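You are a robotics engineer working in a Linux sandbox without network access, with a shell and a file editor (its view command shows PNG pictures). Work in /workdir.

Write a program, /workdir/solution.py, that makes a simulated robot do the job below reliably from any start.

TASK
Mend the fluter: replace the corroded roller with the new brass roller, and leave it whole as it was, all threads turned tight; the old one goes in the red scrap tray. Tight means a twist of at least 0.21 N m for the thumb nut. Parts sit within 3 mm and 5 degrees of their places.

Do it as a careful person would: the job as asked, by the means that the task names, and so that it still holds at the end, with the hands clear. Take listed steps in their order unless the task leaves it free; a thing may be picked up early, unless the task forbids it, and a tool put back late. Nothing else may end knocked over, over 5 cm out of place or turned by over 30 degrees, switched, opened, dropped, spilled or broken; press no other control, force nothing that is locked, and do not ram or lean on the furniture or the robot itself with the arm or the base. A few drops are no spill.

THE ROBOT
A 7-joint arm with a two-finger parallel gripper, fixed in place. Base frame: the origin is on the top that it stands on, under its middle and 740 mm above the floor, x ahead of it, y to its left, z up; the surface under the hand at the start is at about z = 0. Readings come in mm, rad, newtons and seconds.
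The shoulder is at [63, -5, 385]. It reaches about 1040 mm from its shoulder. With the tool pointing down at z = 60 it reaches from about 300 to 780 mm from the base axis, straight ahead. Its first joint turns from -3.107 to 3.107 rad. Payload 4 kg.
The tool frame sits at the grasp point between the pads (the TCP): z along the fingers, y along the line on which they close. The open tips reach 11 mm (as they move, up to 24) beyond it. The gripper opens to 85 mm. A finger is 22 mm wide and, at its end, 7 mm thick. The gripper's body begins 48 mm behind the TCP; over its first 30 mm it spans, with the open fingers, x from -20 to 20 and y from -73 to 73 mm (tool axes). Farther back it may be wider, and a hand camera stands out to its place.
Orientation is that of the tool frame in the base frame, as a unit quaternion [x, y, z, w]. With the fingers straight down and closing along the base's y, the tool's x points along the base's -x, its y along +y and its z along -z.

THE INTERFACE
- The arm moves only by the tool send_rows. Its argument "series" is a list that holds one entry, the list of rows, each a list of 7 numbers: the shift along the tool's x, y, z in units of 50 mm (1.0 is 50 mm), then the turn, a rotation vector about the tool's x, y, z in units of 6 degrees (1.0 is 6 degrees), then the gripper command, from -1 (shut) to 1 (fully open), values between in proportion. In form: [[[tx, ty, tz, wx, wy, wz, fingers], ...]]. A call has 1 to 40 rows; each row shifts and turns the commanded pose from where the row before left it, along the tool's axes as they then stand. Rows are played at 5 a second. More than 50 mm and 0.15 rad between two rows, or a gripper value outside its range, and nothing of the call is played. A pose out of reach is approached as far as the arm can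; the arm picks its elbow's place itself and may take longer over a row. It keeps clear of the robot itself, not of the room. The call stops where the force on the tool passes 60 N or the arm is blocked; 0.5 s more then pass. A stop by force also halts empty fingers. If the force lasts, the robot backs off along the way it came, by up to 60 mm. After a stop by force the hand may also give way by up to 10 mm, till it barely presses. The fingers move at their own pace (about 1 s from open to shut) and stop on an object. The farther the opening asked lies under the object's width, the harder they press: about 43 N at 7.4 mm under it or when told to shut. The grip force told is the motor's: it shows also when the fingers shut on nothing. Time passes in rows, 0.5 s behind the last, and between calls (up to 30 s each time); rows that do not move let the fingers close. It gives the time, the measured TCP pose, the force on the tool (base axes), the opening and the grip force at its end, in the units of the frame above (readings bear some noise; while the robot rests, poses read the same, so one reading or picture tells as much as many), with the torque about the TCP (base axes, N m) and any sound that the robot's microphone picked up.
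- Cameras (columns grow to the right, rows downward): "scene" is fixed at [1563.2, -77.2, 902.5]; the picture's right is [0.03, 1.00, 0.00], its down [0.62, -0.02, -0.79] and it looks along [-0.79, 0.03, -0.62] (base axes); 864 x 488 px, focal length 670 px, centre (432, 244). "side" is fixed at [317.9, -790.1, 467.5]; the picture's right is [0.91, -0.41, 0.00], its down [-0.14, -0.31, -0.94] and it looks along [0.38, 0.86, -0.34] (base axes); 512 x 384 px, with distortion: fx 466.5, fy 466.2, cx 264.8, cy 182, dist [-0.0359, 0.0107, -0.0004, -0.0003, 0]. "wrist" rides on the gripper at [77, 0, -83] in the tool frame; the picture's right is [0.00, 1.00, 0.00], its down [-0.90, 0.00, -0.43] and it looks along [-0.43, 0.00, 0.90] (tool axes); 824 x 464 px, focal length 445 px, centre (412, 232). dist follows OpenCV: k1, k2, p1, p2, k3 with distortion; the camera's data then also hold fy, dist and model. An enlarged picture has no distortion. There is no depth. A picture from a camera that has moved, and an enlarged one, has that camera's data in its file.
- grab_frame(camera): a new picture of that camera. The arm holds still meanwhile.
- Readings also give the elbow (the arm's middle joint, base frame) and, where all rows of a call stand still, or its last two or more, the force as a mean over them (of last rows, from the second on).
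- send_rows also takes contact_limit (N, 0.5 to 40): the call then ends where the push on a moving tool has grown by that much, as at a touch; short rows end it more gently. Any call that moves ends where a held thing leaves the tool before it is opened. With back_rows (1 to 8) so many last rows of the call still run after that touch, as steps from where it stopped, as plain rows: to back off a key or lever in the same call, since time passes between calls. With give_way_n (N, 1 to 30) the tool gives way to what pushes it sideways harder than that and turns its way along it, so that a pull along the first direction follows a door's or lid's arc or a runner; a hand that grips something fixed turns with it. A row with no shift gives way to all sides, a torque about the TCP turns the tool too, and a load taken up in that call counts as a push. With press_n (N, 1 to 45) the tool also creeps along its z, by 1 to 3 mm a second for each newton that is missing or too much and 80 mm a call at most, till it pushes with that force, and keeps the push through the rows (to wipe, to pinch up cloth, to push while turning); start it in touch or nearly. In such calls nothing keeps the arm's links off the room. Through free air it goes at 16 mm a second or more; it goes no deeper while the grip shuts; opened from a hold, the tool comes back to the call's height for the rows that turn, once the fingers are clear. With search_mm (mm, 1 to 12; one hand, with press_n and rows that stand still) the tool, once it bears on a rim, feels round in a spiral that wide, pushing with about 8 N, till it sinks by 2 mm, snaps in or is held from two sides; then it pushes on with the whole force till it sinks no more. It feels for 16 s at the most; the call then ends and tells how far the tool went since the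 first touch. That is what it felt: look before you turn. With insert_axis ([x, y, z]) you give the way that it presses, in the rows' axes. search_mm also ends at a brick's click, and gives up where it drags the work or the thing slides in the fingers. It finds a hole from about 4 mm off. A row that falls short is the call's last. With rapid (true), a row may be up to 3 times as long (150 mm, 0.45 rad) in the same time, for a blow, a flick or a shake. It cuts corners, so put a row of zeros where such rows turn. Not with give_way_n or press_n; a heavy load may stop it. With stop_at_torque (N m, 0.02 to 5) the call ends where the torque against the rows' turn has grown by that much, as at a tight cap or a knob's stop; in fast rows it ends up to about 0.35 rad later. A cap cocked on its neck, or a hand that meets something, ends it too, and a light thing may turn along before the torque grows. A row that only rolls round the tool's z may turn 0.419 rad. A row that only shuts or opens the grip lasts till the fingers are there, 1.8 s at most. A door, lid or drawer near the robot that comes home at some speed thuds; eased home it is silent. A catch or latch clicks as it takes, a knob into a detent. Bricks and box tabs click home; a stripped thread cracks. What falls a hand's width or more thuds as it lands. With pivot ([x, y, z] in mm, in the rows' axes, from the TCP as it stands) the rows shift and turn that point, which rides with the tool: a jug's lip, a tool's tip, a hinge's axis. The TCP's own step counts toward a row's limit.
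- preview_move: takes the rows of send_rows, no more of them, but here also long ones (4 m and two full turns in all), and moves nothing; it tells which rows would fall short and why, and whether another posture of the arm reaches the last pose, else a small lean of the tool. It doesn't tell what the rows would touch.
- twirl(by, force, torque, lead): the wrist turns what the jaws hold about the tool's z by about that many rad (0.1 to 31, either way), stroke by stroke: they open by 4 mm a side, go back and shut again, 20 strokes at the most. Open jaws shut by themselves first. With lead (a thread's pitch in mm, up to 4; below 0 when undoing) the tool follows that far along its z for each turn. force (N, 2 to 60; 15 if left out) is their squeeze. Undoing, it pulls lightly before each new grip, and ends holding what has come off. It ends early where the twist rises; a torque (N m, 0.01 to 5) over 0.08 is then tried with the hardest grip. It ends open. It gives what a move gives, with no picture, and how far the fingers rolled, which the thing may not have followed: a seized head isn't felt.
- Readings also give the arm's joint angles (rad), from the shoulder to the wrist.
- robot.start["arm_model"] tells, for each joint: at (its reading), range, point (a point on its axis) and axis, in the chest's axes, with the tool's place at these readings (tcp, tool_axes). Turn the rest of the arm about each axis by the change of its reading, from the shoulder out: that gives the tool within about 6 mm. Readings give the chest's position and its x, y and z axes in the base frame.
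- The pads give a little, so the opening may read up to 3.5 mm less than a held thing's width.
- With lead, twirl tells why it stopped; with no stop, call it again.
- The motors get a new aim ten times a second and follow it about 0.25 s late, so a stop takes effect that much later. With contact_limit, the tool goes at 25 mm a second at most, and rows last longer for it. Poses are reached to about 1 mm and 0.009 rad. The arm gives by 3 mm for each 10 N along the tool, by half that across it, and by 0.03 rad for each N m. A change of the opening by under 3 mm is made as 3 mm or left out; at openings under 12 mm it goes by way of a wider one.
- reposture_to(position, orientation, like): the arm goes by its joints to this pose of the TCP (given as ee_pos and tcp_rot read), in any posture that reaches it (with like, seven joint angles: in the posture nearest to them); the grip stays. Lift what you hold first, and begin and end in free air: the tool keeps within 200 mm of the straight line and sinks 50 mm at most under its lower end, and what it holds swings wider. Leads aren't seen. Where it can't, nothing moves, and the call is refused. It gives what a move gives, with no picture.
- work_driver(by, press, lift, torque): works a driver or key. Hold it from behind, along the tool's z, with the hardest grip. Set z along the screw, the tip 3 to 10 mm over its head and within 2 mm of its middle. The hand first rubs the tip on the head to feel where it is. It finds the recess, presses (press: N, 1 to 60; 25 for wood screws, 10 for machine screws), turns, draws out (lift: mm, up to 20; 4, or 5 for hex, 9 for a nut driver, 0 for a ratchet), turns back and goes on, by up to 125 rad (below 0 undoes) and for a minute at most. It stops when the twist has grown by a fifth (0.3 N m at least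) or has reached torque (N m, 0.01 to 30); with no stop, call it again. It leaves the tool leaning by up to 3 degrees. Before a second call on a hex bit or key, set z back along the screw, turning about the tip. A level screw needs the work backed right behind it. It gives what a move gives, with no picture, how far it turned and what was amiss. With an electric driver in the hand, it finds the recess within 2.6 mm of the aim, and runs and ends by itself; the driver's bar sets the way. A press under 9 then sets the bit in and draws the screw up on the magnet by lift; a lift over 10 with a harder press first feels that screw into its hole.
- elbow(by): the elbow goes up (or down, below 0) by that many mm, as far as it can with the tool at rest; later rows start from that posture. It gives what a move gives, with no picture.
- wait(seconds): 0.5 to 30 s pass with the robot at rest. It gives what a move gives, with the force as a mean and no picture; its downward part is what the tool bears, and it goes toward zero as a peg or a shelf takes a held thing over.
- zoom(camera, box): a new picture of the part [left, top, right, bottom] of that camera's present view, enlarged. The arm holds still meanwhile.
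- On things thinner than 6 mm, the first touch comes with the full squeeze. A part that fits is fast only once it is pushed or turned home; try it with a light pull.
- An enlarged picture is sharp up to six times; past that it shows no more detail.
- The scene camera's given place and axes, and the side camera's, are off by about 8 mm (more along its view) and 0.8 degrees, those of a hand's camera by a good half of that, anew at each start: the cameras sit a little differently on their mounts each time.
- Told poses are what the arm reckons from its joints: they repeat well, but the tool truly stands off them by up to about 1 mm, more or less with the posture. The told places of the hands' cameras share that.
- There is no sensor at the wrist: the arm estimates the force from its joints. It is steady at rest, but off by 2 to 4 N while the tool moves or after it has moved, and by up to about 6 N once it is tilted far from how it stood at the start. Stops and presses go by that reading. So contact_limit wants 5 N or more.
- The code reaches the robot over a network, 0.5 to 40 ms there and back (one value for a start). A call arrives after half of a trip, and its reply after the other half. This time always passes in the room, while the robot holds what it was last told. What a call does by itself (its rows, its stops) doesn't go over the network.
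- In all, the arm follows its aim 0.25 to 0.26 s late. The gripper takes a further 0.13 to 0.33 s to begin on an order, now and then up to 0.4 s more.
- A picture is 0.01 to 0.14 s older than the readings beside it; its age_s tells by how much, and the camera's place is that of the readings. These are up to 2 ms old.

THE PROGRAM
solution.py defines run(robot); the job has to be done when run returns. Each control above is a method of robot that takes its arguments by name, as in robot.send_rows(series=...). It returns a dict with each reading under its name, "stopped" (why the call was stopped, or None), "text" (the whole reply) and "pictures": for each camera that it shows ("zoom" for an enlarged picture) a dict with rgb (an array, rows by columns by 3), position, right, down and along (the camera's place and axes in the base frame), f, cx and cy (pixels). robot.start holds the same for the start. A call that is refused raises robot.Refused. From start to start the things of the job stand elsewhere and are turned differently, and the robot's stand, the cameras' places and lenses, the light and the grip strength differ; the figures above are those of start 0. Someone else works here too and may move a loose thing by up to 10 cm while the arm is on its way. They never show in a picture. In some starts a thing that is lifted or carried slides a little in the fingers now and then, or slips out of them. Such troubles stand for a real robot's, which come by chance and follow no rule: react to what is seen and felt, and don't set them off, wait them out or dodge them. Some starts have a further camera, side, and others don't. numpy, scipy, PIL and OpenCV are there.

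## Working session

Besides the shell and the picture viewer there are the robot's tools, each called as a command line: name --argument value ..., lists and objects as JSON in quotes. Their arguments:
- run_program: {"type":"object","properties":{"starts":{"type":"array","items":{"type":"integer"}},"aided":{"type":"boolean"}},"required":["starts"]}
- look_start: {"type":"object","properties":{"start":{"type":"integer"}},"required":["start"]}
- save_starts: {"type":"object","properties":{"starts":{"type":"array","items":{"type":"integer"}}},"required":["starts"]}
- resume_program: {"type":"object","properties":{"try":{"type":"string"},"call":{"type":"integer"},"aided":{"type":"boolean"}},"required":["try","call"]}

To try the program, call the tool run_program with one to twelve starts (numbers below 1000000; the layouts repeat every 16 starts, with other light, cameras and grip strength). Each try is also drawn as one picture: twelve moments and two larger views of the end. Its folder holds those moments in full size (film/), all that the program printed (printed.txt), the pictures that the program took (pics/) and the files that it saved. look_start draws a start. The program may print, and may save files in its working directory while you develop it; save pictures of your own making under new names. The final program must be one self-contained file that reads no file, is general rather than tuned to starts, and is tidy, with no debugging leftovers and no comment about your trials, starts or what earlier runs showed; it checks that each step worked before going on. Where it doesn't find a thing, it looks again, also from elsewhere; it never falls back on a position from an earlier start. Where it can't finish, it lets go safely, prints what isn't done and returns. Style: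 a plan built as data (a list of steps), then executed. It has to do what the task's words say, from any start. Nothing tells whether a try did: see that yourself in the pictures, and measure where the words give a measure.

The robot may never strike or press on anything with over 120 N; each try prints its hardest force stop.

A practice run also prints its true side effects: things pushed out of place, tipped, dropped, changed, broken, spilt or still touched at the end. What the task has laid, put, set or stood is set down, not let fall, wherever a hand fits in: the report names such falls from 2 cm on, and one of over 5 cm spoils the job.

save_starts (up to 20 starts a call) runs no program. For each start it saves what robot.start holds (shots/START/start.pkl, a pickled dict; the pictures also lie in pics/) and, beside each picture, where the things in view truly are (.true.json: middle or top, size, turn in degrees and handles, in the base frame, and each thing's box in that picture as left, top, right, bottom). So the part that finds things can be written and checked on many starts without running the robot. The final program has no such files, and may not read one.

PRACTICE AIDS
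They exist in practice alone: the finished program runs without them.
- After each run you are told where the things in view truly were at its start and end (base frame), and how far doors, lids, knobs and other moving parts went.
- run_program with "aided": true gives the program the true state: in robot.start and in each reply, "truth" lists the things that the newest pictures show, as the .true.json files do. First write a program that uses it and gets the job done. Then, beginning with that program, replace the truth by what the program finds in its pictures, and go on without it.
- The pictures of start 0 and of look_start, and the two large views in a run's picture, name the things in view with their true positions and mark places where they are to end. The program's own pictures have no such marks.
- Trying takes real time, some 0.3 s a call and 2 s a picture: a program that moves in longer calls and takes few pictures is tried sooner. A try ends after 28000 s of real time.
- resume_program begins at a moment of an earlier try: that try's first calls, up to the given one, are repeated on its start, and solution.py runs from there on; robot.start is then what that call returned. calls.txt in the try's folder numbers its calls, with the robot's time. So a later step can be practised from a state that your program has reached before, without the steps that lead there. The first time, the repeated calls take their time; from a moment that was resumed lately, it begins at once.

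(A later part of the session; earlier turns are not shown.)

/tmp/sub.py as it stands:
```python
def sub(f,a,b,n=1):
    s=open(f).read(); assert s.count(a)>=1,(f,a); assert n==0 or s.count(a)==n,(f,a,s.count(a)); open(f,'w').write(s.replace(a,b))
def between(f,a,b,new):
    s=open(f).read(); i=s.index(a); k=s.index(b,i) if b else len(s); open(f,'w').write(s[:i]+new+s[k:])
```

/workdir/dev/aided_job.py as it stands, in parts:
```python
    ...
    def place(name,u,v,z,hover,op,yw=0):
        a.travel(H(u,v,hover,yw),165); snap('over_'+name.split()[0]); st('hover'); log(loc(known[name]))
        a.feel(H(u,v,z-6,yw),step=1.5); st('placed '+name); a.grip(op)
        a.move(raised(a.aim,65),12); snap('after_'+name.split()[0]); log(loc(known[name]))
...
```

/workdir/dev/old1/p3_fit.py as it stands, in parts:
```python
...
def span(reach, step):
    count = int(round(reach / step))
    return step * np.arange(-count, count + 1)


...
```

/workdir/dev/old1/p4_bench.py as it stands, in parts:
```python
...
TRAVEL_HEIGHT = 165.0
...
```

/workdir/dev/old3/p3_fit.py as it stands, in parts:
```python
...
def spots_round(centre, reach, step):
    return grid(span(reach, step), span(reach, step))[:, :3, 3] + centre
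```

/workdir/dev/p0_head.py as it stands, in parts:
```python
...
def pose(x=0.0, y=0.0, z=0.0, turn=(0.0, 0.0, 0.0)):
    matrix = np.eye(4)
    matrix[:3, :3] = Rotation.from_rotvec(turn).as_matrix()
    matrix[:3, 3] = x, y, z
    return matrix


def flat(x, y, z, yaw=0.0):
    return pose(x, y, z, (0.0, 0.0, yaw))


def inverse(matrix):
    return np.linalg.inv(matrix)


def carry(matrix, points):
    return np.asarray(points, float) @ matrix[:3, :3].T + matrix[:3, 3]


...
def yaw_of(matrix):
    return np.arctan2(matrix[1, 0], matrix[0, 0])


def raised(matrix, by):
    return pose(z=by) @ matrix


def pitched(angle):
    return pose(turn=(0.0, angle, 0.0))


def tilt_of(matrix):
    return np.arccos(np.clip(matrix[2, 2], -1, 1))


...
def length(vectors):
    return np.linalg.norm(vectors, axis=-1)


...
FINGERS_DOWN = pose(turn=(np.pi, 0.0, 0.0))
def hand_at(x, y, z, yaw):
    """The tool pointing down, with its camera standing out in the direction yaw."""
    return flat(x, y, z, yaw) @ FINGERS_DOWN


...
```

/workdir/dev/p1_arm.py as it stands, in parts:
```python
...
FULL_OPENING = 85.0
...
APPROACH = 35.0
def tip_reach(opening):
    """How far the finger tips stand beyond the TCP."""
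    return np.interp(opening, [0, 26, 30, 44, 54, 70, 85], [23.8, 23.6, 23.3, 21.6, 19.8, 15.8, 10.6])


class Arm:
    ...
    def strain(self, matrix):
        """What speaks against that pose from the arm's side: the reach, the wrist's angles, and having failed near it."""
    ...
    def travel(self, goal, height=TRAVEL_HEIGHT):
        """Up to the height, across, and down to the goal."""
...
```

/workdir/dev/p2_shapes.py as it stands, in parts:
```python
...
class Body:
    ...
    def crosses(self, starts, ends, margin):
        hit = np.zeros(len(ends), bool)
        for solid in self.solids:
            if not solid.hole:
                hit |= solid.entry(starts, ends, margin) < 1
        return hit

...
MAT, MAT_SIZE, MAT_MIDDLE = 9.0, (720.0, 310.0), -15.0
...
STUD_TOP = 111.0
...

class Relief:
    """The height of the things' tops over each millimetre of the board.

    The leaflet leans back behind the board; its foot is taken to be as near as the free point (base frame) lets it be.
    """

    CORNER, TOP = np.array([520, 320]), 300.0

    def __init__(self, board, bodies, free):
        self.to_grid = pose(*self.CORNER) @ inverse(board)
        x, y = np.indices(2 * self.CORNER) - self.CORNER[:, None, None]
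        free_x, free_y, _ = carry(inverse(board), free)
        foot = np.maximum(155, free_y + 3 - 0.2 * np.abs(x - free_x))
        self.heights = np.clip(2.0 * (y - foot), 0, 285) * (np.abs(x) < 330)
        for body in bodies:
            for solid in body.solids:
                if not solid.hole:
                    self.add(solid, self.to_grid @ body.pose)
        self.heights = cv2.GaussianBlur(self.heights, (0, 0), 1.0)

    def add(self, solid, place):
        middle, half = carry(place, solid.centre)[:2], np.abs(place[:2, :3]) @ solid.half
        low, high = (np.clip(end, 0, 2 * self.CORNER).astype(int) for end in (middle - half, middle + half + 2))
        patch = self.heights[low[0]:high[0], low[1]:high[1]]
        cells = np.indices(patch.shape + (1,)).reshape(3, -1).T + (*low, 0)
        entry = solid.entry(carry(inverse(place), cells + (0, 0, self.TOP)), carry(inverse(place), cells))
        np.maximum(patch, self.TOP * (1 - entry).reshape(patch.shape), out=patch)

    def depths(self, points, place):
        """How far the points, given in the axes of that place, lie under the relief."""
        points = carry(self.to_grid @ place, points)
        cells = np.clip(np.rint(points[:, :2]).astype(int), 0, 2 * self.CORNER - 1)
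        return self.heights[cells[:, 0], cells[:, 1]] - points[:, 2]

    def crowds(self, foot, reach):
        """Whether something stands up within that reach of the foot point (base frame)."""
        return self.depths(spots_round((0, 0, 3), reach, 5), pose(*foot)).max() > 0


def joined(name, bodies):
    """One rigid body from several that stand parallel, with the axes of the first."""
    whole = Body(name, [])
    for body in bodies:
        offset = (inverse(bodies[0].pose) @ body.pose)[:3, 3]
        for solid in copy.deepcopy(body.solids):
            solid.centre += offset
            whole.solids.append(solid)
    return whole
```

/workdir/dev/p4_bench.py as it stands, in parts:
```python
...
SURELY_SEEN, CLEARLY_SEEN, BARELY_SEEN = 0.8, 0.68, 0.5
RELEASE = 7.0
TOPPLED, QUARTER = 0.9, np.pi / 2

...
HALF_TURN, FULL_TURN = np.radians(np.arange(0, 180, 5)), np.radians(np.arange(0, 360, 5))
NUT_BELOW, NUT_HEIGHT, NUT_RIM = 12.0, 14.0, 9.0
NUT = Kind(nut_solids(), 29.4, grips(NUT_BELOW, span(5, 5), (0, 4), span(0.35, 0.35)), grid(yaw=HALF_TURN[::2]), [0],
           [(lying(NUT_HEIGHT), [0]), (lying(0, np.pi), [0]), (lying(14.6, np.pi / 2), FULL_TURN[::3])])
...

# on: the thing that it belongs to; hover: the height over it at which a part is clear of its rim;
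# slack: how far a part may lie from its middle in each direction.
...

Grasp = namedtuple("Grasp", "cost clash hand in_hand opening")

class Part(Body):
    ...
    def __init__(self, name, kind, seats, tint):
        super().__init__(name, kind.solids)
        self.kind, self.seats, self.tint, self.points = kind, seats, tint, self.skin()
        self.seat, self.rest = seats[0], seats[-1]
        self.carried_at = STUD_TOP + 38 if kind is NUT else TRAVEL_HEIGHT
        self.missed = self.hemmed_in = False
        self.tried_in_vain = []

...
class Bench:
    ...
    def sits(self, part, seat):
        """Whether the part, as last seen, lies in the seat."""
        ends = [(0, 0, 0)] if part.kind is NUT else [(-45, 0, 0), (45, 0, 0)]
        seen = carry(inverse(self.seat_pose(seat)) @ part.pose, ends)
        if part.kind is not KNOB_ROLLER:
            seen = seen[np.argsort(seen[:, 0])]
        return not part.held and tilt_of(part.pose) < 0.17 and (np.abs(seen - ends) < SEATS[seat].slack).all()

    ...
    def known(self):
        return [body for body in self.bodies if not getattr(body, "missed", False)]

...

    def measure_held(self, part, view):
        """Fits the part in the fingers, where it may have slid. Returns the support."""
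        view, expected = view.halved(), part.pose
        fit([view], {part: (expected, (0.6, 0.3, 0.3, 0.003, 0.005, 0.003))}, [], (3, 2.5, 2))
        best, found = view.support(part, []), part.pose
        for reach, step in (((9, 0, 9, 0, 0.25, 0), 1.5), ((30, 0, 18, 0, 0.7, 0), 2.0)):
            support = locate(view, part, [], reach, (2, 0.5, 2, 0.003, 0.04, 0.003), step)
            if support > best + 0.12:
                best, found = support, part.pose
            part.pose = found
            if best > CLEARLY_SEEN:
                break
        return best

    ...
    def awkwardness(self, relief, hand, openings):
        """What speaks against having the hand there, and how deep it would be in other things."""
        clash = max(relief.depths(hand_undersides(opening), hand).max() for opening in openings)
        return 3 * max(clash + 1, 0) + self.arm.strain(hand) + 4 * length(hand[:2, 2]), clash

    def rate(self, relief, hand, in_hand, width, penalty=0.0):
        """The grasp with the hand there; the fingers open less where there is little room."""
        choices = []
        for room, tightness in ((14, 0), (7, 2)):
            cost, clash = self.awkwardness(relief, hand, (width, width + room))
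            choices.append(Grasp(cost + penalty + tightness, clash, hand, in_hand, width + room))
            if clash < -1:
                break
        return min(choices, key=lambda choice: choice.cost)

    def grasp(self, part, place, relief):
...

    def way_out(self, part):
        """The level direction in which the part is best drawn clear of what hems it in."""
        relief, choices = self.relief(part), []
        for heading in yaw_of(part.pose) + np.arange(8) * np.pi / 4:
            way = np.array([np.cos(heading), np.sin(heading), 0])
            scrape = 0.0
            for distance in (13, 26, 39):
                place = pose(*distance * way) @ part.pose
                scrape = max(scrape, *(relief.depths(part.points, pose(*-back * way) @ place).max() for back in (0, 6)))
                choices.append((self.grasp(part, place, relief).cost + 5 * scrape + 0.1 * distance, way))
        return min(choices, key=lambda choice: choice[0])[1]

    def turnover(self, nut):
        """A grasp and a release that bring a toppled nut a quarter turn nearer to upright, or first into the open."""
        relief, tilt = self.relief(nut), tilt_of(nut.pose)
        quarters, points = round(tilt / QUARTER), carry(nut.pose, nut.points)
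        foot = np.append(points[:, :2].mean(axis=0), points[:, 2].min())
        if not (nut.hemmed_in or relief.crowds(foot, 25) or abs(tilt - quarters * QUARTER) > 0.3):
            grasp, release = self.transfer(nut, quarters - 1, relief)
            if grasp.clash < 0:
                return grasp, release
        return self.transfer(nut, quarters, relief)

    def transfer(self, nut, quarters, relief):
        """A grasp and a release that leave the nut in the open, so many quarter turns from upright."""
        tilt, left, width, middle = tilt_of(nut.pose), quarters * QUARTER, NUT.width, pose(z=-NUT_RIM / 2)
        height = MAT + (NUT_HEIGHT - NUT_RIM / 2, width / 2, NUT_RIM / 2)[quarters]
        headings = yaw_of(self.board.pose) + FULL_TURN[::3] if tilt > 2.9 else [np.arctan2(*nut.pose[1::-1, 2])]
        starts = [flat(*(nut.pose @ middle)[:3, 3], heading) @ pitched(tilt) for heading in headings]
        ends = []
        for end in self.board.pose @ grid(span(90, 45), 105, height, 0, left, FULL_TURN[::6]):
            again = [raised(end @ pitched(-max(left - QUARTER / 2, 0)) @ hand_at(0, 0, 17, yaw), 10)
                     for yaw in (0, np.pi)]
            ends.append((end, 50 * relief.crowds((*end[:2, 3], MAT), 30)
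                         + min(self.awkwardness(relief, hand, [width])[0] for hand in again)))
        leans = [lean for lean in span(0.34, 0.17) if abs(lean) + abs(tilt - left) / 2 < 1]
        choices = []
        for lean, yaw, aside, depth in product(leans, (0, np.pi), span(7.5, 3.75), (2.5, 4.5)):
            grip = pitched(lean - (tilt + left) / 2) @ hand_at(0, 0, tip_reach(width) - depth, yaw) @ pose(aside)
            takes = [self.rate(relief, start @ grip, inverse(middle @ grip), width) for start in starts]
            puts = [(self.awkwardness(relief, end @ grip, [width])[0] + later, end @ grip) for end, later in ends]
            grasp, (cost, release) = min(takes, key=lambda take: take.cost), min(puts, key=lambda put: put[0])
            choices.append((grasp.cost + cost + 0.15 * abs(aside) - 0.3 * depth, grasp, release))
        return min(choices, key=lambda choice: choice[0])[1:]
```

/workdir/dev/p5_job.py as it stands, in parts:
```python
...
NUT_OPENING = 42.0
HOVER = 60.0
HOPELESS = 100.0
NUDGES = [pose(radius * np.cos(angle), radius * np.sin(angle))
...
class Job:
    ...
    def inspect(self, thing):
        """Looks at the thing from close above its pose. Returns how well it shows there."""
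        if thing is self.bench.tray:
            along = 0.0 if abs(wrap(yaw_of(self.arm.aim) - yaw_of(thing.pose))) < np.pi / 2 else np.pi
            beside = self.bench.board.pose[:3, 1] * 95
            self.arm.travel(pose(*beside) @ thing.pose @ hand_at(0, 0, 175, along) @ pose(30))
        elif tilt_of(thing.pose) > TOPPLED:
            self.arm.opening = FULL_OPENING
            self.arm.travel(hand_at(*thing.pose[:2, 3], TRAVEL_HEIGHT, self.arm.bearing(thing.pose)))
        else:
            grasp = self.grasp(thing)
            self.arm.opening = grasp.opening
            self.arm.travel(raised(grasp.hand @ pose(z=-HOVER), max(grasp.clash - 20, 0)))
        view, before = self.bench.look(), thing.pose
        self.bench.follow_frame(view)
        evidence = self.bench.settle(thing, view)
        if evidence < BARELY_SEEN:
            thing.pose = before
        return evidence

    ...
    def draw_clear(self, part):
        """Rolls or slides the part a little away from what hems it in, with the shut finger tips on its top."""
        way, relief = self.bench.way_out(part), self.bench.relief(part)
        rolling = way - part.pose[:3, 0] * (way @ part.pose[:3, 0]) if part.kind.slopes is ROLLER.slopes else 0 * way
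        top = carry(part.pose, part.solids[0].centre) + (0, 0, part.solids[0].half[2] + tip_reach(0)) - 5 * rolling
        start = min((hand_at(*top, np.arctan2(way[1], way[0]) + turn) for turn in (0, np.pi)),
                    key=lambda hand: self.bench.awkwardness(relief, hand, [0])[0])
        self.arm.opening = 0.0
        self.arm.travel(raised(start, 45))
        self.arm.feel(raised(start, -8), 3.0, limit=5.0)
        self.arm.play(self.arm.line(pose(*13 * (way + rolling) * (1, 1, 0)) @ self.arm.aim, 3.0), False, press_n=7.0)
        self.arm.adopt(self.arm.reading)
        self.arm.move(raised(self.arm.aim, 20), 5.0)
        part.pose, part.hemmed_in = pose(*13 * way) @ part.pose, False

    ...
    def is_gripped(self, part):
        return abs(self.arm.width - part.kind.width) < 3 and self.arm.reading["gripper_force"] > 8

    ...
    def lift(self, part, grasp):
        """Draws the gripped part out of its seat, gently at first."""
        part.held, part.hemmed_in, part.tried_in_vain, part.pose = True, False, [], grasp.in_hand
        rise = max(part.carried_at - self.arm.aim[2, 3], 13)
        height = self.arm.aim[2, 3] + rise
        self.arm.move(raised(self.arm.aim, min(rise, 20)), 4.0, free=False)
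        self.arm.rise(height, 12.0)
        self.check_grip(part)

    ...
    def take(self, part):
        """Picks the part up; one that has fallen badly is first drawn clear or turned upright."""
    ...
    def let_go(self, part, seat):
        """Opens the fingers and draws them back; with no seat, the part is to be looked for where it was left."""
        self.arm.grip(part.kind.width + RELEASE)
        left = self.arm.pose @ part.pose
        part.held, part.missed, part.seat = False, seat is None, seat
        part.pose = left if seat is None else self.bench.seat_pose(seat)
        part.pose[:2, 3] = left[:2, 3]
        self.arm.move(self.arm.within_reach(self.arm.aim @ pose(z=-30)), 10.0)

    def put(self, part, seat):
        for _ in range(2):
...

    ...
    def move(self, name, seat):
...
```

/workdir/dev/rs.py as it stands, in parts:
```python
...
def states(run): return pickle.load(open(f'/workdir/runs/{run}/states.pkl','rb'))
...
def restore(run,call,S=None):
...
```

```bash
cd /workdir/dev; mkdir -p old5; cp p*.py hooks.py old5/; cat > /tmp/e3.py <<'EOF'
import sys; sys.path.insert(0,'/tmp')
from sub import *
S='/workdir/dev/p2_shapes.py'; B='/workdir/dev/p4_bench.py'; J='/workdir/dev/p5_job.py'; F='/workdir/dev/p3_fit.py'
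between(S,'class Relief:','def joined(','''class Relief:
    """The height of the things' tops over each millimetre of the board, in two layers: under and over the eaves.

    The leaflet leans back behind the board; its foot is as near as the free point (base frame) lets it be.
    """

    CORNER, TOP, EAVES = np.array([520, 320]), 300.0, 86.0

    def __init__(self, board, bodies, free):
        self.to_grid = pose(*self.CORNER) @ inverse(board)
        x, y = np.indices(2 * self.CORNER) - self.CORNER[:, None, None]
        free_x, free_y, _ = carry(inverse(board), free)
        foot = np.maximum(155, free_y + 3 - 0.2 * np.abs(x - free_x))
        self.heights = np.dstack([np.clip(2.0 * (y - foot), 0, 285) * (np.abs(x) < 330), np.zeros(x.shape)])
        for body in bodies:
            for solid in body.solids:
                if not solid.hole:
                    self.add(solid, self.to_grid @ body.pose)
        self.heights = cv2.GaussianBlur(self.heights, (0, 0), 1.0)

    def add(self, solid, place):
        middle, half = carry(place, solid.centre), np.abs(place[:3, :3]) @ solid.half
        low, high = (np.clip(end[:2], 0, 2 * self.CORNER).astype(int) for end in (middle - half, middle + half + 2))
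        patch = self.heights[low[0]:high[0], low[1]:high[1], int(middle[2] - half[2] > self.EAVES)]
        cells = np.indices(patch.shape + (1,)).reshape(3, -1).T + (*low, 0)
        entry = solid.entry(carry(inverse(place), cells + (0, 0, self.TOP)), carry(inverse(place), cells))
        np.maximum(patch, self.TOP * (1 - entry).reshape(patch.shape), out=patch)

    def levels(self, points, place):
        """The heights of the points, given in the axes of that place, and of the two layers there."""
        points = carry(self.to_grid @ place, points)
        cells = np.clip(np.rint(points[:, :2]).astype(int), 0, 2 * self.CORNER - 1)
        return points[:, 2], *self.heights[cells[:, 0], cells[:, 1]].T

    def depths(self, points, place):
        """How deep the points lie in other things."""
        own, lower, upper = self.levels(points, place)
        return np.maximum(lower - own, np.minimum(upper - own, own - self.EAVES))

    def overhangs(self, points, place):
        own, _, upper = self.levels(points, place)
        return ((own < self.EAVES) & (upper > 10)).any()

    def crowds(self, foot, reach):
        """Whether something stands up within that reach of the foot point (base frame)."""
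        return self.depths(spots_round((0, 0, 3), reach, 5), pose(*foot)).max() > 0


''')
sub(B,'"cost clash hand in_hand opening"','"cost clash hand in_hand width opening"')
sub(B,'hand, in_hand, width + room))','hand, in_hand, width, width + room))')
sub(B,'''        self.carried_at = STUD_TOP + 38 if kind is NUT else TRAVEL_HEIGHT
''','''        self.width, self.carried_at = kind.width, STUD_TOP + 38 if kind is NUT else TRAVEL_HEIGHT
''')
sub(B,'''    def measure_held(self''','''    def sight(self, part, hand):
        """The share of the part that other things do not hide from the camera, with the hand there."""
        eye, points = carry(hand, np.median(self.mounts, axis=0)[:3]), carry(part.pose, part.points)
        hidden = [body.crosses(carry(inverse(body.pose), eye), carry(inverse(body.pose), points), -2.0)
                  for body in self.known() if body is not part and not body.held]
        return 1 - np.any(hidden, axis=0).mean()

    def viewpoint(self, part):
        """The hand's pose and opening for a close look at the part, if possible right over its grasp."""
        if tilt_of(part.pose) < TOPPLED:
            grasp = self.grasp(part, part.pose, self.relief(part))
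            hand = grasp.hand @ pose(z=-HOVER)
            if part.seat and self.sits(part, part.seat) or grasp.clash < 3 and self.sight(part, hand) > 0.7:
                return hand, grasp.opening
        hands = [hand_at(*part.pose[:2, 3], TRAVEL_HEIGHT, yaw) for yaw in FULL_TURN[::4]]
        return min(hands, key=lambda hand: self.arm.strain(hand) - 20 * self.sight(part, hand)), FULL_OPENING

    def measure_held(self''')
sub(B,'RELEASE = 7.0\n','HOVER, RELEASE = 60.0, 7.0\n')
sub(J,'HOVER = 60.0\n','')
between(B,'    def way_out(self','    def turnover(self','''    def way_out(self, part):
        """The level shift that best brings the part clear of what hems it in."""
        relief, choices = self.relief(part), []
        points = carry(part.pose, part.points)
        upright = part.pose if tilt_of(part.pose) < TOPPLED else pose(*points[:, :2].mean(axis=0), points[:, 2].max())
        for heading in yaw_of(part.pose) + np.arange(12) * np.pi / 6:
            way = np.array([np.cos(heading), np.sin(heading), 0])
            scrape = 0.0
            for distance in (13, 26, 39):
                shift = pose(*distance * way)
                scrape = max(scrape, *(relief.depths(points - back * way, shift).max() for back in (0, 6)))
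                choices.append((self.grasp(part, shift @ upright, relief).cost + 5 * scrape + 0.1 * distance
                                + 50 * relief.overhangs(points, shift), distance * way))
        return min(choices, key=lambda choice: choice[0])[1]

''')
between(B,'        leans = [lean for lean in span(0.34',None,'''        choices = []
        for grip, width, penalty in rim_grips(tilt, left) + face_grips() * (round(tilt / QUARTER) == quarters == 1):
            takes = [self.rate(relief, start @ grip, inverse(middle @ grip), width) for start in starts]
            puts = [(self.awkwardness(relief, end @ grip, [width])[0] + later, end @ grip) for end, later in ends]
            grasp, (cost, release) = min(takes, key=lambda take: take.cost), min(puts, key=lambda put: put[0])
            choices.append((grasp.cost + cost + penalty, grasp, release))
        return min(choices, key=lambda choice: choice[0])[1:]
''')
sub(B,'''        tilt, left, width, middle = tilt_of(nut.pose), quarters * QUARTER, NUT.width, pose(z=-NUT_RIM / 2)
        height = MAT + (NUT_HEIGHT - NUT_RIM / 2, width / 2, NUT_RIM / 2)[quarters]''','''        tilt, left, middle = tilt_of(nut.pose), quarters * QUARTER, pose(z=-NUT_RIM / 2)
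        height = MAT + (NUT_HEIGHT - NUT_RIM / 2, NUT.width / 2, NUT_RIM / 2)[quarters]''')
sub(B,'min(self.awkwardness(relief, hand, [width])[0] for hand in again)','min(self.awkwardness(relief, hand, [NUT.width])[0] for hand in again)')
sub(B,'''# on: the thing that it belongs to''','''
def rim_grips(tilt, left):
    """Grips across a nut that goes from one tilt to another: the tool about the rim's middle, width and penalty."""
    return [(pitched(lean - (tilt + left) / 2) @ hand_at(0, 0, tip_reach(NUT.width) - depth, yaw) @ pose(aside),
             NUT.width, 0.15 * abs(aside) - 0.3 * depth)
            for lean, yaw, aside, depth in product(span(0.34, 0.17), (0, np.pi), span(7.5, 3.75), (2.5, 4.5))
            if abs(lean) + abs(tilt - left) / 2 < 1]


def face_grips():
    """The same for grips by the faces of a nut that stands on its rim."""
    return [(pose(z=-1.5) @ pitched(-QUARTER) @ pose(turn=(lean, 0, 0)) @ hand_at(0, 0, back, yaw) @ pose(aside),
             11.0, 0.15 * abs(aside) + 0.1 * back)
            for lean, yaw, aside, back in product(span(0.6, 0.3), (QUARTER, -QUARTER), span(8, 8), (20, 29))]


# on: the thing that it belongs to''')
between(J,'        elif tilt_of(thing.pose) > TOPPLED:','        view, before = self','''        else:
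            hand, self.arm.opening = self.bench.viewpoint(thing)
            self.arm.travel(hand)
''')
sub(J,'''        way, relief = self.bench.way_out(part), self.bench.relief(part)
''','''        way, relief = self.bench.way_out(part), self.bench.relief(part)
        way /= length(way)
''')
sub(J,'''        self.arm.opening = grasp.opening
        self.arm.travel(grasp.hand @ pose(z=-APPROACH))''','''        part.width, self.arm.opening = grasp.width, grasp.opening
        self.arm.travel(grasp.hand @ pose(z=-APPROACH))''')
sub(J,'abs(self.arm.width - part.kind.width) < 3','abs(self.arm.width - part.width) < 3')
sub(J,'self.arm.grip(part.kind.width + RELEASE)','self.arm.grip(part.width + RELEASE)')
sub(J,'''        """Draws the gripped part out of its seat, gently at first."""
        part.held, part.hemmed_in, part.tried_in_vain, part.pose = True, False, [], grasp.in_hand
''','''        """Draws the gripped part out of its seat or from under the yoke, gently at first."""
        overhung = part.kind is NUT and self.bench.relief(part).overhangs(part.points, part.pose)
        way_out = self.bench.way_out(part) if overhung else None
        part.held, part.hemmed_in, part.tried_in_vain, part.pose = True, False, [], grasp.in_hand
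        if overhung:
            self.arm.move(raised(pose(*way_out) @ self.arm.aim, 4), 4.0, free=False)
''')
EOF
python3 /tmp/e3.py; python3 build.py; cat > /tmp/d7.py <<'EOF'
import sys,time; sys.path.insert(0,'/workdir/dev')
from rs import *
run='027_start28'; S=states(run)
j,_,st=restore(run,405,S); b=j.bench; n=b.named['far nut']; n.missed=False; n.seat=None
B=b.board.pose; loc=lambda m:np.round((inverse(B)@m)[:3,3],1)
def report(tag):
    t=time.time(); h,o=b.viewpoint(n); r=b.relief(n)
    top=tilt_of(n.pose)>TOPPLED
    g,rel=b.turnover(n) if top else (j.grasp(n),None)
    w=b.way_out(n) if r.overhangs(n.points,n.pose) else np.zeros(3)
    print(tag,'view yaw %.0f sight %.2f'%(np.degrees(yaw_of(inverse(B)@h)),b.sight(n,h)),'cost %.1f clash %.1f w %.0f open %.0f'%(g.cost,g.clash,g.width,g.opening),loc(g.hand),'z',np.round(B[:3,:3].T@g.hand[:3,2],2),'out',np.round(B[:3,:3].T@w),'%.0fs'%(time.time()-t))
print(loc(n.pose@pose(z=-7)),B[:3,:3].T@n.pose[:3,2]); report('real')
for s in (1,-1):
  for u,v in ((0,25),(0,32),(-30,30),(30,40)):
    n.pose=B@pose(u,s*v,35); report(('flat',u,s*v))
  for u,v in ((0,26),(-25,32)):
    n.pose=B@pose(u,s*v,21)@FINGERS_DOWN; report(('over',u,s*v))
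  for u,v,a in ((0,27,0),(0,30,45),(0,22,90),(25,30,135)):
    n.pose=B@flat(u,s*v,35.6,np.radians(a))@pitched(QUARTER)@pose(z=7); report(('rim',u,s*v,a))
EOF
OMP_NUM_THREADS=1 python3 /tmp/d7.py
```

```text
1849 lines
[-39.7  30.5  40.4] [-0.9  -0.44  0.01]
real view yaw 35 sight 1.00 cost 136.3 clash 44.1 w 29 open 43 [-38.7  30.9  61. ] z [-0.15 -0.08 -0.98] out [ 1. 13.  0.] 12s
('flat', 0, 25) view yaw 35 sight 1.00 cost 7.0 clash -3.6 w 29 open 43 [ 0.  35.5 50. ] z [-0.   -0.34 -0.94] out [ 0. 26.  0.] 11s
('flat', 0, 32) view yaw -80 sight 0.72 cost 5.4 clash -3.6 w 29 open 43 [-1.8 42.3 50. ] z [ 0.06 -0.34 -0.94] out [ 0. 13.  0.] 10s
('flat', -30, 30) view yaw 15 sight 1.00 cost 22.7 clash 4.9 w 29 open 43 [-26.9  38.6  46.3] z [-0.12 -0.32 -0.94] out [ 0. 13.  0.] 11s
('flat', 30, 40) view yaw -5 sight 1.00 cost 0.7 clash -2.6 w 29 open 43 [30. 45. 47.] z [-0.  0. -1.] out [-6. 11.  0.] 11s
('over', 0, 26) view yaw 35 sight 1.00 cost 7.3 clash 1.0 w 29 open 43 [ 0.  36.9 44.8] z [ 0.   -0.17 -0.99] out [-13.  23.   0.] 13s
('over', -25, 32) view yaw 15 sight 1.00 cost 4.8 clash 0.2 w 29 open 43 [-25.   42.9  44.8] z [ 0.   -0.17 -0.99] out [-6. 11.  0.] 13s
('rim', 0, 27, 0) view yaw 35 sight 1.00 cost 2.6 clash -8.0 w 11 open 25 [ 1.  32.9 54.7] z [-0.   -0.3  -0.96] out [ 0. 26.  0.] 12s
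('rim', 0, 30, 45) view yaw 15 sight 1.00 cost 35.5 clash 9.7 w 11 open 18 [-5.4 36.8 63.3] z [ 0.21 -0.21 -0.96] out [ 3. 13.  0.] 12s
('rim', 0, 22, 90) view yaw 35 sight 1.00 cost 3.8 clash -5.7 w 29 open 43 [ 0.  34.3 52.1] z [ 0.   -0.33 -0.94] out [-13.  23.   0.] 12s
('rim', 25, 30, 135) view yaw 15 sight 1.00 cost 99.9 clash 31.5 w 11 open 18 [24.3 30.7 64.6] z [-0.  0. -1.] out [-3. 13.  0.] 12s
('flat', 0, -25) view yaw -90 sight 1.00 cost 5.3 clash -1.4 w 29 open 43 [  0.  -35.5  50. ] z [-0.    0.34 -0.94] out [-13. -23.   0.] 11s
('flat', 0, -32) view yaw -90 sight 1.00 cost 4.8 clash -3.6 w 29 open 43 [  0.  -37.5  50. ] z [-0.    0.34 -0.94] out [ -0. -13.   0.] 12s
('flat', -30, -30) view yaw -65 sight 1.00 cost 64.6 clash 19.1 w 29 open 36 [-28.3 -34.7  51. ] z [-0. -0. -1.] out [-13. -23.   0.] 12s
('flat', 30, -40) view yaw -90 sight 1.00 cost 3.7 clash -1.5 w 29 open 43 [ 30.  -49.1  46.3] z [-0.    0.34 -0.94] out [ -7. -11.   0.] 11s
('over', 0, -26) view yaw -65 sight 1.00 cost 12.0 clash 2.5 w 29 open 43 [  0.  -36.5  43.9] z [ 0.    0.33 -0.94] out [ -0. -26.   0.] 13s
('over', -25, -32) view yaw -65 sight 1.00 cost 12.0 clash 2.5 w 29 open 43 [-22.3 -42.1  43.9] z [-0.09  0.32 -0.94] out [ -0. -13.   0.] 12s
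('rim', 0, -27, 0) view yaw -65 sight 1.00 cost 1.3 clash -5.6 w 11 open 25 [  1.  -40.6  52.3] z [-0.    0.3  -0.96] out [-13. -23.   0.] 12s
('rim', 0, -30, 45) view yaw -65 sight 1.00 cost 67.1 clash 20.3 w 11 open 18 [ 12.2 -40.8  60.9] z [-0.21  0.21 -0.96] out [-18. -18.   0.] 12s
('rim', 0, -22, 90) view yaw -65 sight 1.00 cost 45.8 clash 13.1 w 29 open 36 [ -0.  -33.5  52.8] z [-0.    0.33 -0.94] out [ -0. -26.   0.] 13s
('rim', 25, -30, 135) view yaw -65 sight 1.00 cost 31.4 clash 8.2 w 11 open 18 [ 12.8 -40.8  60.9] z [ 0.21  0.21 -0.96] out [ -7. -25.   0.] 12s
```

```bash
cd /workdir; ls; ls dev; wc -l dev/p*.py; cat dev/build.py
```

```text
dev
pics
runs
shots
solution.py
start0
aided_job.py
base.py
bench.py
build.py
cal10.py
cal9.py
calib4.py
crop.py
geo.py
hooks.py
ld.py
lg.sh
lib.py
mont.py
old1
old2
old3
old4
old5
p0_head.py
p1_arm.py
p2_shapes.py
p3_fit.py
p4_bench.py
p5_job.py
rs.py
t_dims.py
t_hand.py
t_local.py
t_scene.py
x_drop.py
x_fingers.py
x_flip.py
x_seat.py
  101 dev/p0_head.py
  225 dev/p1_arm.py
  274 dev/p2_shapes.py
  299 dev/p3_fit.py
  451 dev/p4_bench.py
  397 dev/p5_job.py
 1747 total
import glob,sys,pickle,os
d=os.path.dirname(os.path.abspath(__file__))
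s='\n'.join(open(f).read().strip('\n')+'\n\n' for f in sorted(glob.glob(d+'/p[0-9]_*.py'))).rstrip('\n')+'\n'
a=sys.argv[1:]
if a[:1]!=['final']:
    if len(a)>=2 and a[0]!='-':
        st=pickle.load(open(f'{d}/../runs/{a[0]}/states.pkl','rb'))[int(a[1])]
        s+=f'RESUME={pickle.dumps(st)!r}\nRESUME_CALL={a[1]}\n'
    else: s+='RESUME=None\n'
    s+=open(d+'/hooks.py').read()
    if len(a)>=3: s+=open(a[2]).read()
compile(s,'solution.py','exec')
open(d+'/../solution.py','w').write(s); print(len(s.split('\n')),'lines')
```

```bash
cd /workdir; cat dev/p0_head.py dev/p1_arm.py
```

```text
"""Mend the fluter: swap its corroded roller for the new brass one and put it together again."""

import copy
from collections import namedtuple
from contextlib import suppress
from functools import lru_cache
from itertools import product

import cv2
import numpy as np
from scipy.spatial.transform import Rotation

# ----------------------------------------------------------------------------------------------
# Poses (4 x 4 matrices, mm and rad)
# ----------------------------------------------------------------------------------------------


def pose(x=0.0, y=0.0, z=0.0, turn=(0.0, 0.0, 0.0)):
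    matrix = np.eye(4)
    matrix[:3, :3] = Rotation.from_rotvec(turn).as_matrix()
    matrix[:3, 3] = x, y, z
    return matrix


def flat(x, y, z, yaw=0.0):
    return pose(x, y, z, (0.0, 0.0, yaw))


def inverse(matrix):
    return np.linalg.inv(matrix)


def carry(matrix, points):
    return np.asarray(points, float) @ matrix[:3, :3].T + matrix[:3, 3]


def turn_of(matrix):
    return Rotation.from_matrix(matrix[:3, :3]).as_rotvec()


def yaw_of(matrix):
    return np.arctan2(matrix[1, 0], matrix[0, 0])


def raised(matrix, by):
    return pose(z=by) @ matrix


def pitched(angle):
    return pose(turn=(0.0, angle, 0.0))


def tilt_of(matrix):
    return np.arccos(np.clip(matrix[2, 2], -1, 1))


def nudged(matrix, change):
    return matrix @ pose(*change[:3], change[3:])


def change_from(start, end):
    step = inverse(start) @ end
    return np.concatenate([step[:3, 3], turn_of(step)])


def wrap(angle):
    return (angle + np.pi) % (2 * np.pi) - np.pi


def length(vectors):
    return np.linalg.norm(vectors, axis=-1)


def grid(x=0, y=0, z=0, roll=0, pitch=0, yaw=0):
    """Poses for all combinations of the values given for the shifts and turns."""
    values = np.stack(np.meshgrid(x, y, z, roll, pitch, yaw, indexing="ij"), axis=-1).reshape(-1, 6).astype(float)
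    poses = np.tile(np.eye(4), (len(values), 1, 1))
    poses[:, :3, :3], poses[:, :3, 3] = Rotation.from_euler("xyz", values[:, 3:]).as_matrix(), values[:, :3]
    return poses


def span(reach, step):
    count = int(round(reach / step))
    return step * np.arange(-count, count + 1)


def spots_round(centre, reach, step):
    return grid(span(reach, step), span(reach, step))[:, :3, 3] + centre


FINGERS_DOWN = pose(turn=(np.pi, 0.0, 0.0))


def hand_at(x, y, z, yaw):
    """The tool pointing down, with its camera standing out in the direction yaw."""
    return flat(x, y, z, yaw) @ FINGERS_DOWN


class Trouble(Exception):
    """A step did not have the effect that it should have had."""


# ----------------------------------------------------------------------------------------------
# The arm
# ----------------------------------------------------------------------------------------------

FULL_OPENING = 85.0
ROWS_PER_CALL = 40
UPPER_ARM, FOREARM, WRIST_BEHIND_TOOL = 420.8, 314.4, 309.5
SHORTEST_STRETCH, LONGEST_STRETCH = 275.0, 730.0
WIDEST_WRIST_TURN = 2.7
TRAVEL_HEIGHT, OVERHEAD = 165.0, 380.0
APPROACH = 35.0


def tip_reach(opening):
    """How far the finger tips stand beyond the TCP."""
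    return np.interp(opening, [0, 26, 30, 44, 54, 70, 85], [23.8, 23.6, 23.3, 21.6, 19.8, 15.8, 10.6])


class Arm:
    """Moves the tool to absolute poses. Rows are relative, so the commanded pose is tracked here."""

    def __init__(self, robot):
        self.robot = robot
        self.reading = robot.start
        self.opening = min(self.width, FULL_OPENING)
        self.aim = self.pose
        self.doubt, self.failed_poses = 0.3, []
        self.shoulder = np.add(robot.start["chest position"], (robot.start["arm_model"]["point"][0][0], 0, 0))

    @property
    def pose(self):
        matrix = np.eye(4)
        matrix[:3, :3] = Rotation.from_quat(self.reading["tcp_rot"]).as_matrix()
        matrix[:3, 3] = self.reading["ee_pos"]
        return matrix

    @property
    def width(self):
        return self.reading["width"]

    @property
    def force(self):
        return np.array(self.reading.get("mean force") or self.reading["ft_force"], float)

    def adopt(self, reading):
        """Takes over a reading after which the commanded pose is not known."""
        self.reading = reading
        self.aim = self.pose
        self.doubt = 1.0

    def bearing(self, matrix):
        x, y, _ = matrix[:3, 3] - self.shoulder
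        return np.arctan2(y, x)

    def stretch(self, matrix):
        """The way from the shoulder to the wrist with the tool at that pose."""
        return carry(matrix, (0, 0, -WRIST_BEHIND_TOOL)) - self.shoulder

    def within_reach(self, matrix):
        """The pose, drawn in level toward the shoulder where it is too far; high poses keep some reserve."""
        x, y, z = self.stretch(matrix)
        longest = LONGEST_STRETCH - np.interp(matrix[2, 3], (110, 260), (0, 25))
        share = max(0.0, 1 - np.sqrt(max(longest ** 2 - z ** 2, 0.0)) / np.hypot(x, y))
        return pose(-share * x, -share * y) @ matrix

    def wrist_turn(self, matrix=None):
        """The tool's yaw from the arm's own plane, which is about the angle of the last joint."""
        if matrix is not None:
            return wrap(yaw_of(matrix) - self.bearing(matrix))
        joint = self.reading["joint angles"][6]
        return joint + wrap(self.wrist_turn(self.aim) - joint)

    def unwrung(self, matrix):
        """The pose, turned about the tool's axis as far as the last joint needs."""
        turn = self.wrist_turn(matrix)
        return matrix @ flat(0, 0, 0, turn - np.clip(turn, -WIDEST_WRIST_TURN, WIDEST_WRIST_TURN))

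    def wrist_joints(self, matrix):
        """The last three joints' angles with the tool at that pose and the elbow up."""
        way, tool = self.stretch(matrix), matrix[:3, 2]
        far, outward = length(way), way[:2] / length(way[:2])
        slope = np.arcsin(way[2] / far) \
            + np.arccos(min((UPPER_ARM ** 2 + far ** 2 - FOREARM ** 2) / (2 * UPPER_ARM * far), 1.0))
        forearm = way - UPPER_ARM * np.append(np.cos(slope) * outward, np.sin(slope))
        left = np.array([-outward[1], outward[0], 0])
        hinge = np.cross(forearm, tool) + left
        side = np.sign(hinge @ left)
        return (np.arccos(np.clip(side * hinge @ left / length(hinge), -1, 1)),
                side * np.arctan2(length(hinge), forearm @ tool),
                np.arctan2(side * hinge @ matrix[:3, 0], side * np.cross(tool, hinge) @ matrix[:3, 0]))

    def strain(self, matrix):
        """What speaks against that pose from the arm's side: the reach, the wrist's angles, and having failed near it."""
        swivel, bend, wrung = np.abs(self.wrist_joints(matrix))
        way, lean = self.stretch(matrix), length(matrix[:2, 2])
        failures = sum(length(failed[:2, 3] - matrix[:2, 3]) < 45 and np.sum(failed[:3, :3] * matrix[:3, :3]) > 2.9
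                       for failed in self.failed_poses)
        return max(length(way) - LONGEST_STRETCH + 6 + 60 * lean, 0) + 0.3 * max(SHORTEST_STRETCH - length(way[:2]), 0) \
            + 10 * lean * max(swivel - 1.0, 0) + 100 * max(bend - 1.9 + 0.2 * lean, 0) \
            + 20 * max(wrung - WIDEST_WRIST_TURN, 0) + 0.3 * wrung + 8 * failures

    def fail(self, goal, reason):
        self.failed_poses.append(goal)
        raise Trouble(reason)

    def row(self, start, end):
        step = inverse(start) @ end
        fingers = np.clip(2 * self.opening / FULL_OPENING - 1, -1, 1)
        return [float(v) for v in (*step[:3, 3] / 50, *np.degrees(turn_of(step)) / 6, fingers)]

    def play(self, poses, free=True, **options):
        """Goes through the poses. Returns whether it got to the last one without being stopped."""
        for first in range(0, len(poses), ROWS_PER_CALL):
            path = [self.aim] + poses[first:first + ROWS_PER_CALL]
            rows = [self.row(a, b) for a, b in zip(path, path[1:])]
            self.reading = self.robot.send_rows(series=[rows], **options)
            got = self.pose
            miss = got[:3, 3] - path[-1][:3, 3]
            twist = turn_of(got @ inverse(path[-1]))
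            if self.reading["stopped"] or "out of reach" in self.reading["text"] \
                    or length(miss) > 6 or length(twist) > 0.05:
                self.stopped_on(path)
                if "left the tool" in (self.reading["stopped"] or ""):
                    raise Trouble("the part slipped out of the fingers")
                return False
            self.aim = path[-1].copy()
            if free:
                gain = self.doubt / (self.doubt + (0.15 if "contact_limit" in options else 0.6))
                self.aim[:3, 3] += gain * miss
                self.aim[:3, :3] = Rotation.from_rotvec(0.7 * gain * twist).as_matrix() @ self.aim[:3, :3]
                self.doubt = (1 - gain) * self.doubt + 0.01
        return True

    def stopped_on(self, path):
        """After a touch the commanded pose lies on the rows' line; after other stops it is unknown."""
        got = self.pose
        way = path[-1][:3, 3] - path[0][:3, 3]
        straight = length(way) > 0.5 and length(turn_of(inverse(path[0]) @ path[-1])) < 0.02
        if straight and "on the row's line" in (self.reading["stopped"] or ""):
            way /= length(way)
            self.aim = path[0].copy()
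            self.aim[:3, 3] += way * (way @ (got[:3, 3] - path[0][:3, 3]))
        else:
            self.adopt(self.reading)

    def line(self, goal, step=45.0, turn_step=0.14):
        """Poses along the straight line to the goal; the wrist turns the way that its joint allows."""
        start = self.aim
        yaw_by = self.wrist_turn(goal) - self.wrist_turn() + wrap(self.bearing(goal) - self.bearing(start))
        if abs(wrap(yaw_by)) < 0.3:
            yaw_by = wrap(yaw_by)
        lean = turn_of(inverse(flat(0, 0, 0, yaw_by) @ start) @ goal)
        way = goal[:3, 3] - start[:3, 3]
        count = int(max(1, np.ceil(length(way) / step), np.ceil((abs(yaw_by) + length(lean)) / turn_step)))
        poses = []
        for share in np.arange(1, count + 1) / count:
            between = flat(0, 0, 0, share * yaw_by) @ start @ pose(turn=share * lean)
            between[:3, 3] = start[:3, 3] + share * way
            poses.append(between)
        return poses

    def move(self, goal, step=45.0, free=True):
        for _ in range(2):
            if self.play(self.line(goal, step), free):
                return
            if self.reading["stopped"]:
                self.fail(goal, "the arm was stopped (%s)" % self.reading["stopped"])
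        if length(self.pose[:3, 3] - goal[:3, 3]) > 8:
            self.fail(goal, "the arm does not get to where it should")

    def feel(self, goal, step=1.5, limit=7.0, free=False):
        """Goes slowly to the goal. Returns whether it touched something on the way."""
        return not self.play(self.line(goal, step), free, contact_limit=limit)

    def travel(self, goal, height=TRAVEL_HEIGHT):
        """Up to the height, across, and down to the goal."""
        if goal[2, 2] > -0.5:
            raise Trouble("the hand would have to lean too far")
        goal = self.within_reach(goal)
        height = max(height, goal[2, 3])
        if length(goal[:2, 3] - self.aim[:2, 3]) > 12 or length(turn_of(inverse(self.aim) @ goal)) > 0.15:
            self.rise(height)
            self.untwist()
            self.move(self.within_reach(raised(goal, height - goal[2, 3])))
        if length(change_from(self.aim, goal) * (1, 1, 1, 100, 100, 100)) > 1:
            self.descend(goal)

    def descend(self, goal):
        """Goes down among the things, where it expects to touch none."""
        if goal[2, 3] >= TRAVEL_HEIGHT:
            self.move(goal, 25.0)
        elif self.feel(goal, 5.0, 14.0, free=True) and length(self.pose[:3, 3] - goal[:3, 3]) > 6:
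            self.fail(goal, "the hand met something on its way down")

    def rise(self, height, step=25.0):
        if self.aim[2, 3] < height - 1:
            self.move(self.within_reach(raised(self.aim, height - self.aim[2, 3])), step)

    def untwist(self):
        """Where the elbow has swung aside or the wrist has flipped, takes up the plain posture high over the work."""
        _, _, swing, _, swivel, bend, _ = self.reading["joint angles"]
        if abs(swing) < 1.35 and abs(swivel) < 1.5 and bend > 0:
            return
        self.play(self.line(self.within_reach(raised(self.aim, OVERHEAD - self.aim[2, 3])), 25.0))
        bearing = self.bearing(self.aim)
        plain = flat(*self.shoulder[:2], 0, bearing) @ hand_at(500, 0, OVERHEAD, 0)
        with suppress(self.robot.Refused):
            self.adopt(self.robot.reposture_to(position=plain[:3, 3].tolist(), like=[bearing, 0.5, 0, 1.3, 0, 1.3, 0],
                                               orientation=Rotation.from_matrix(plain[:3, :3]).as_quat().tolist()))

    def grip(self, opening):
        self.opening = opening
        self.play([self.aim] * 2, free=False)

    def rest(self):
        self.play([self.aim], free=False)

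    def roll(self, by, sink=0.0, pace=0.4, **options):
        """Turns the tool about its own axis, clockwise seen from above."""
        count = int(np.ceil(abs(by) / pace))
        start = self.aim
        return self.play([start @ pose(z=sink * k / count, turn=(0, 0, by * k / count))
                          for k in range(1, count + 1)], free=False, **options)
```

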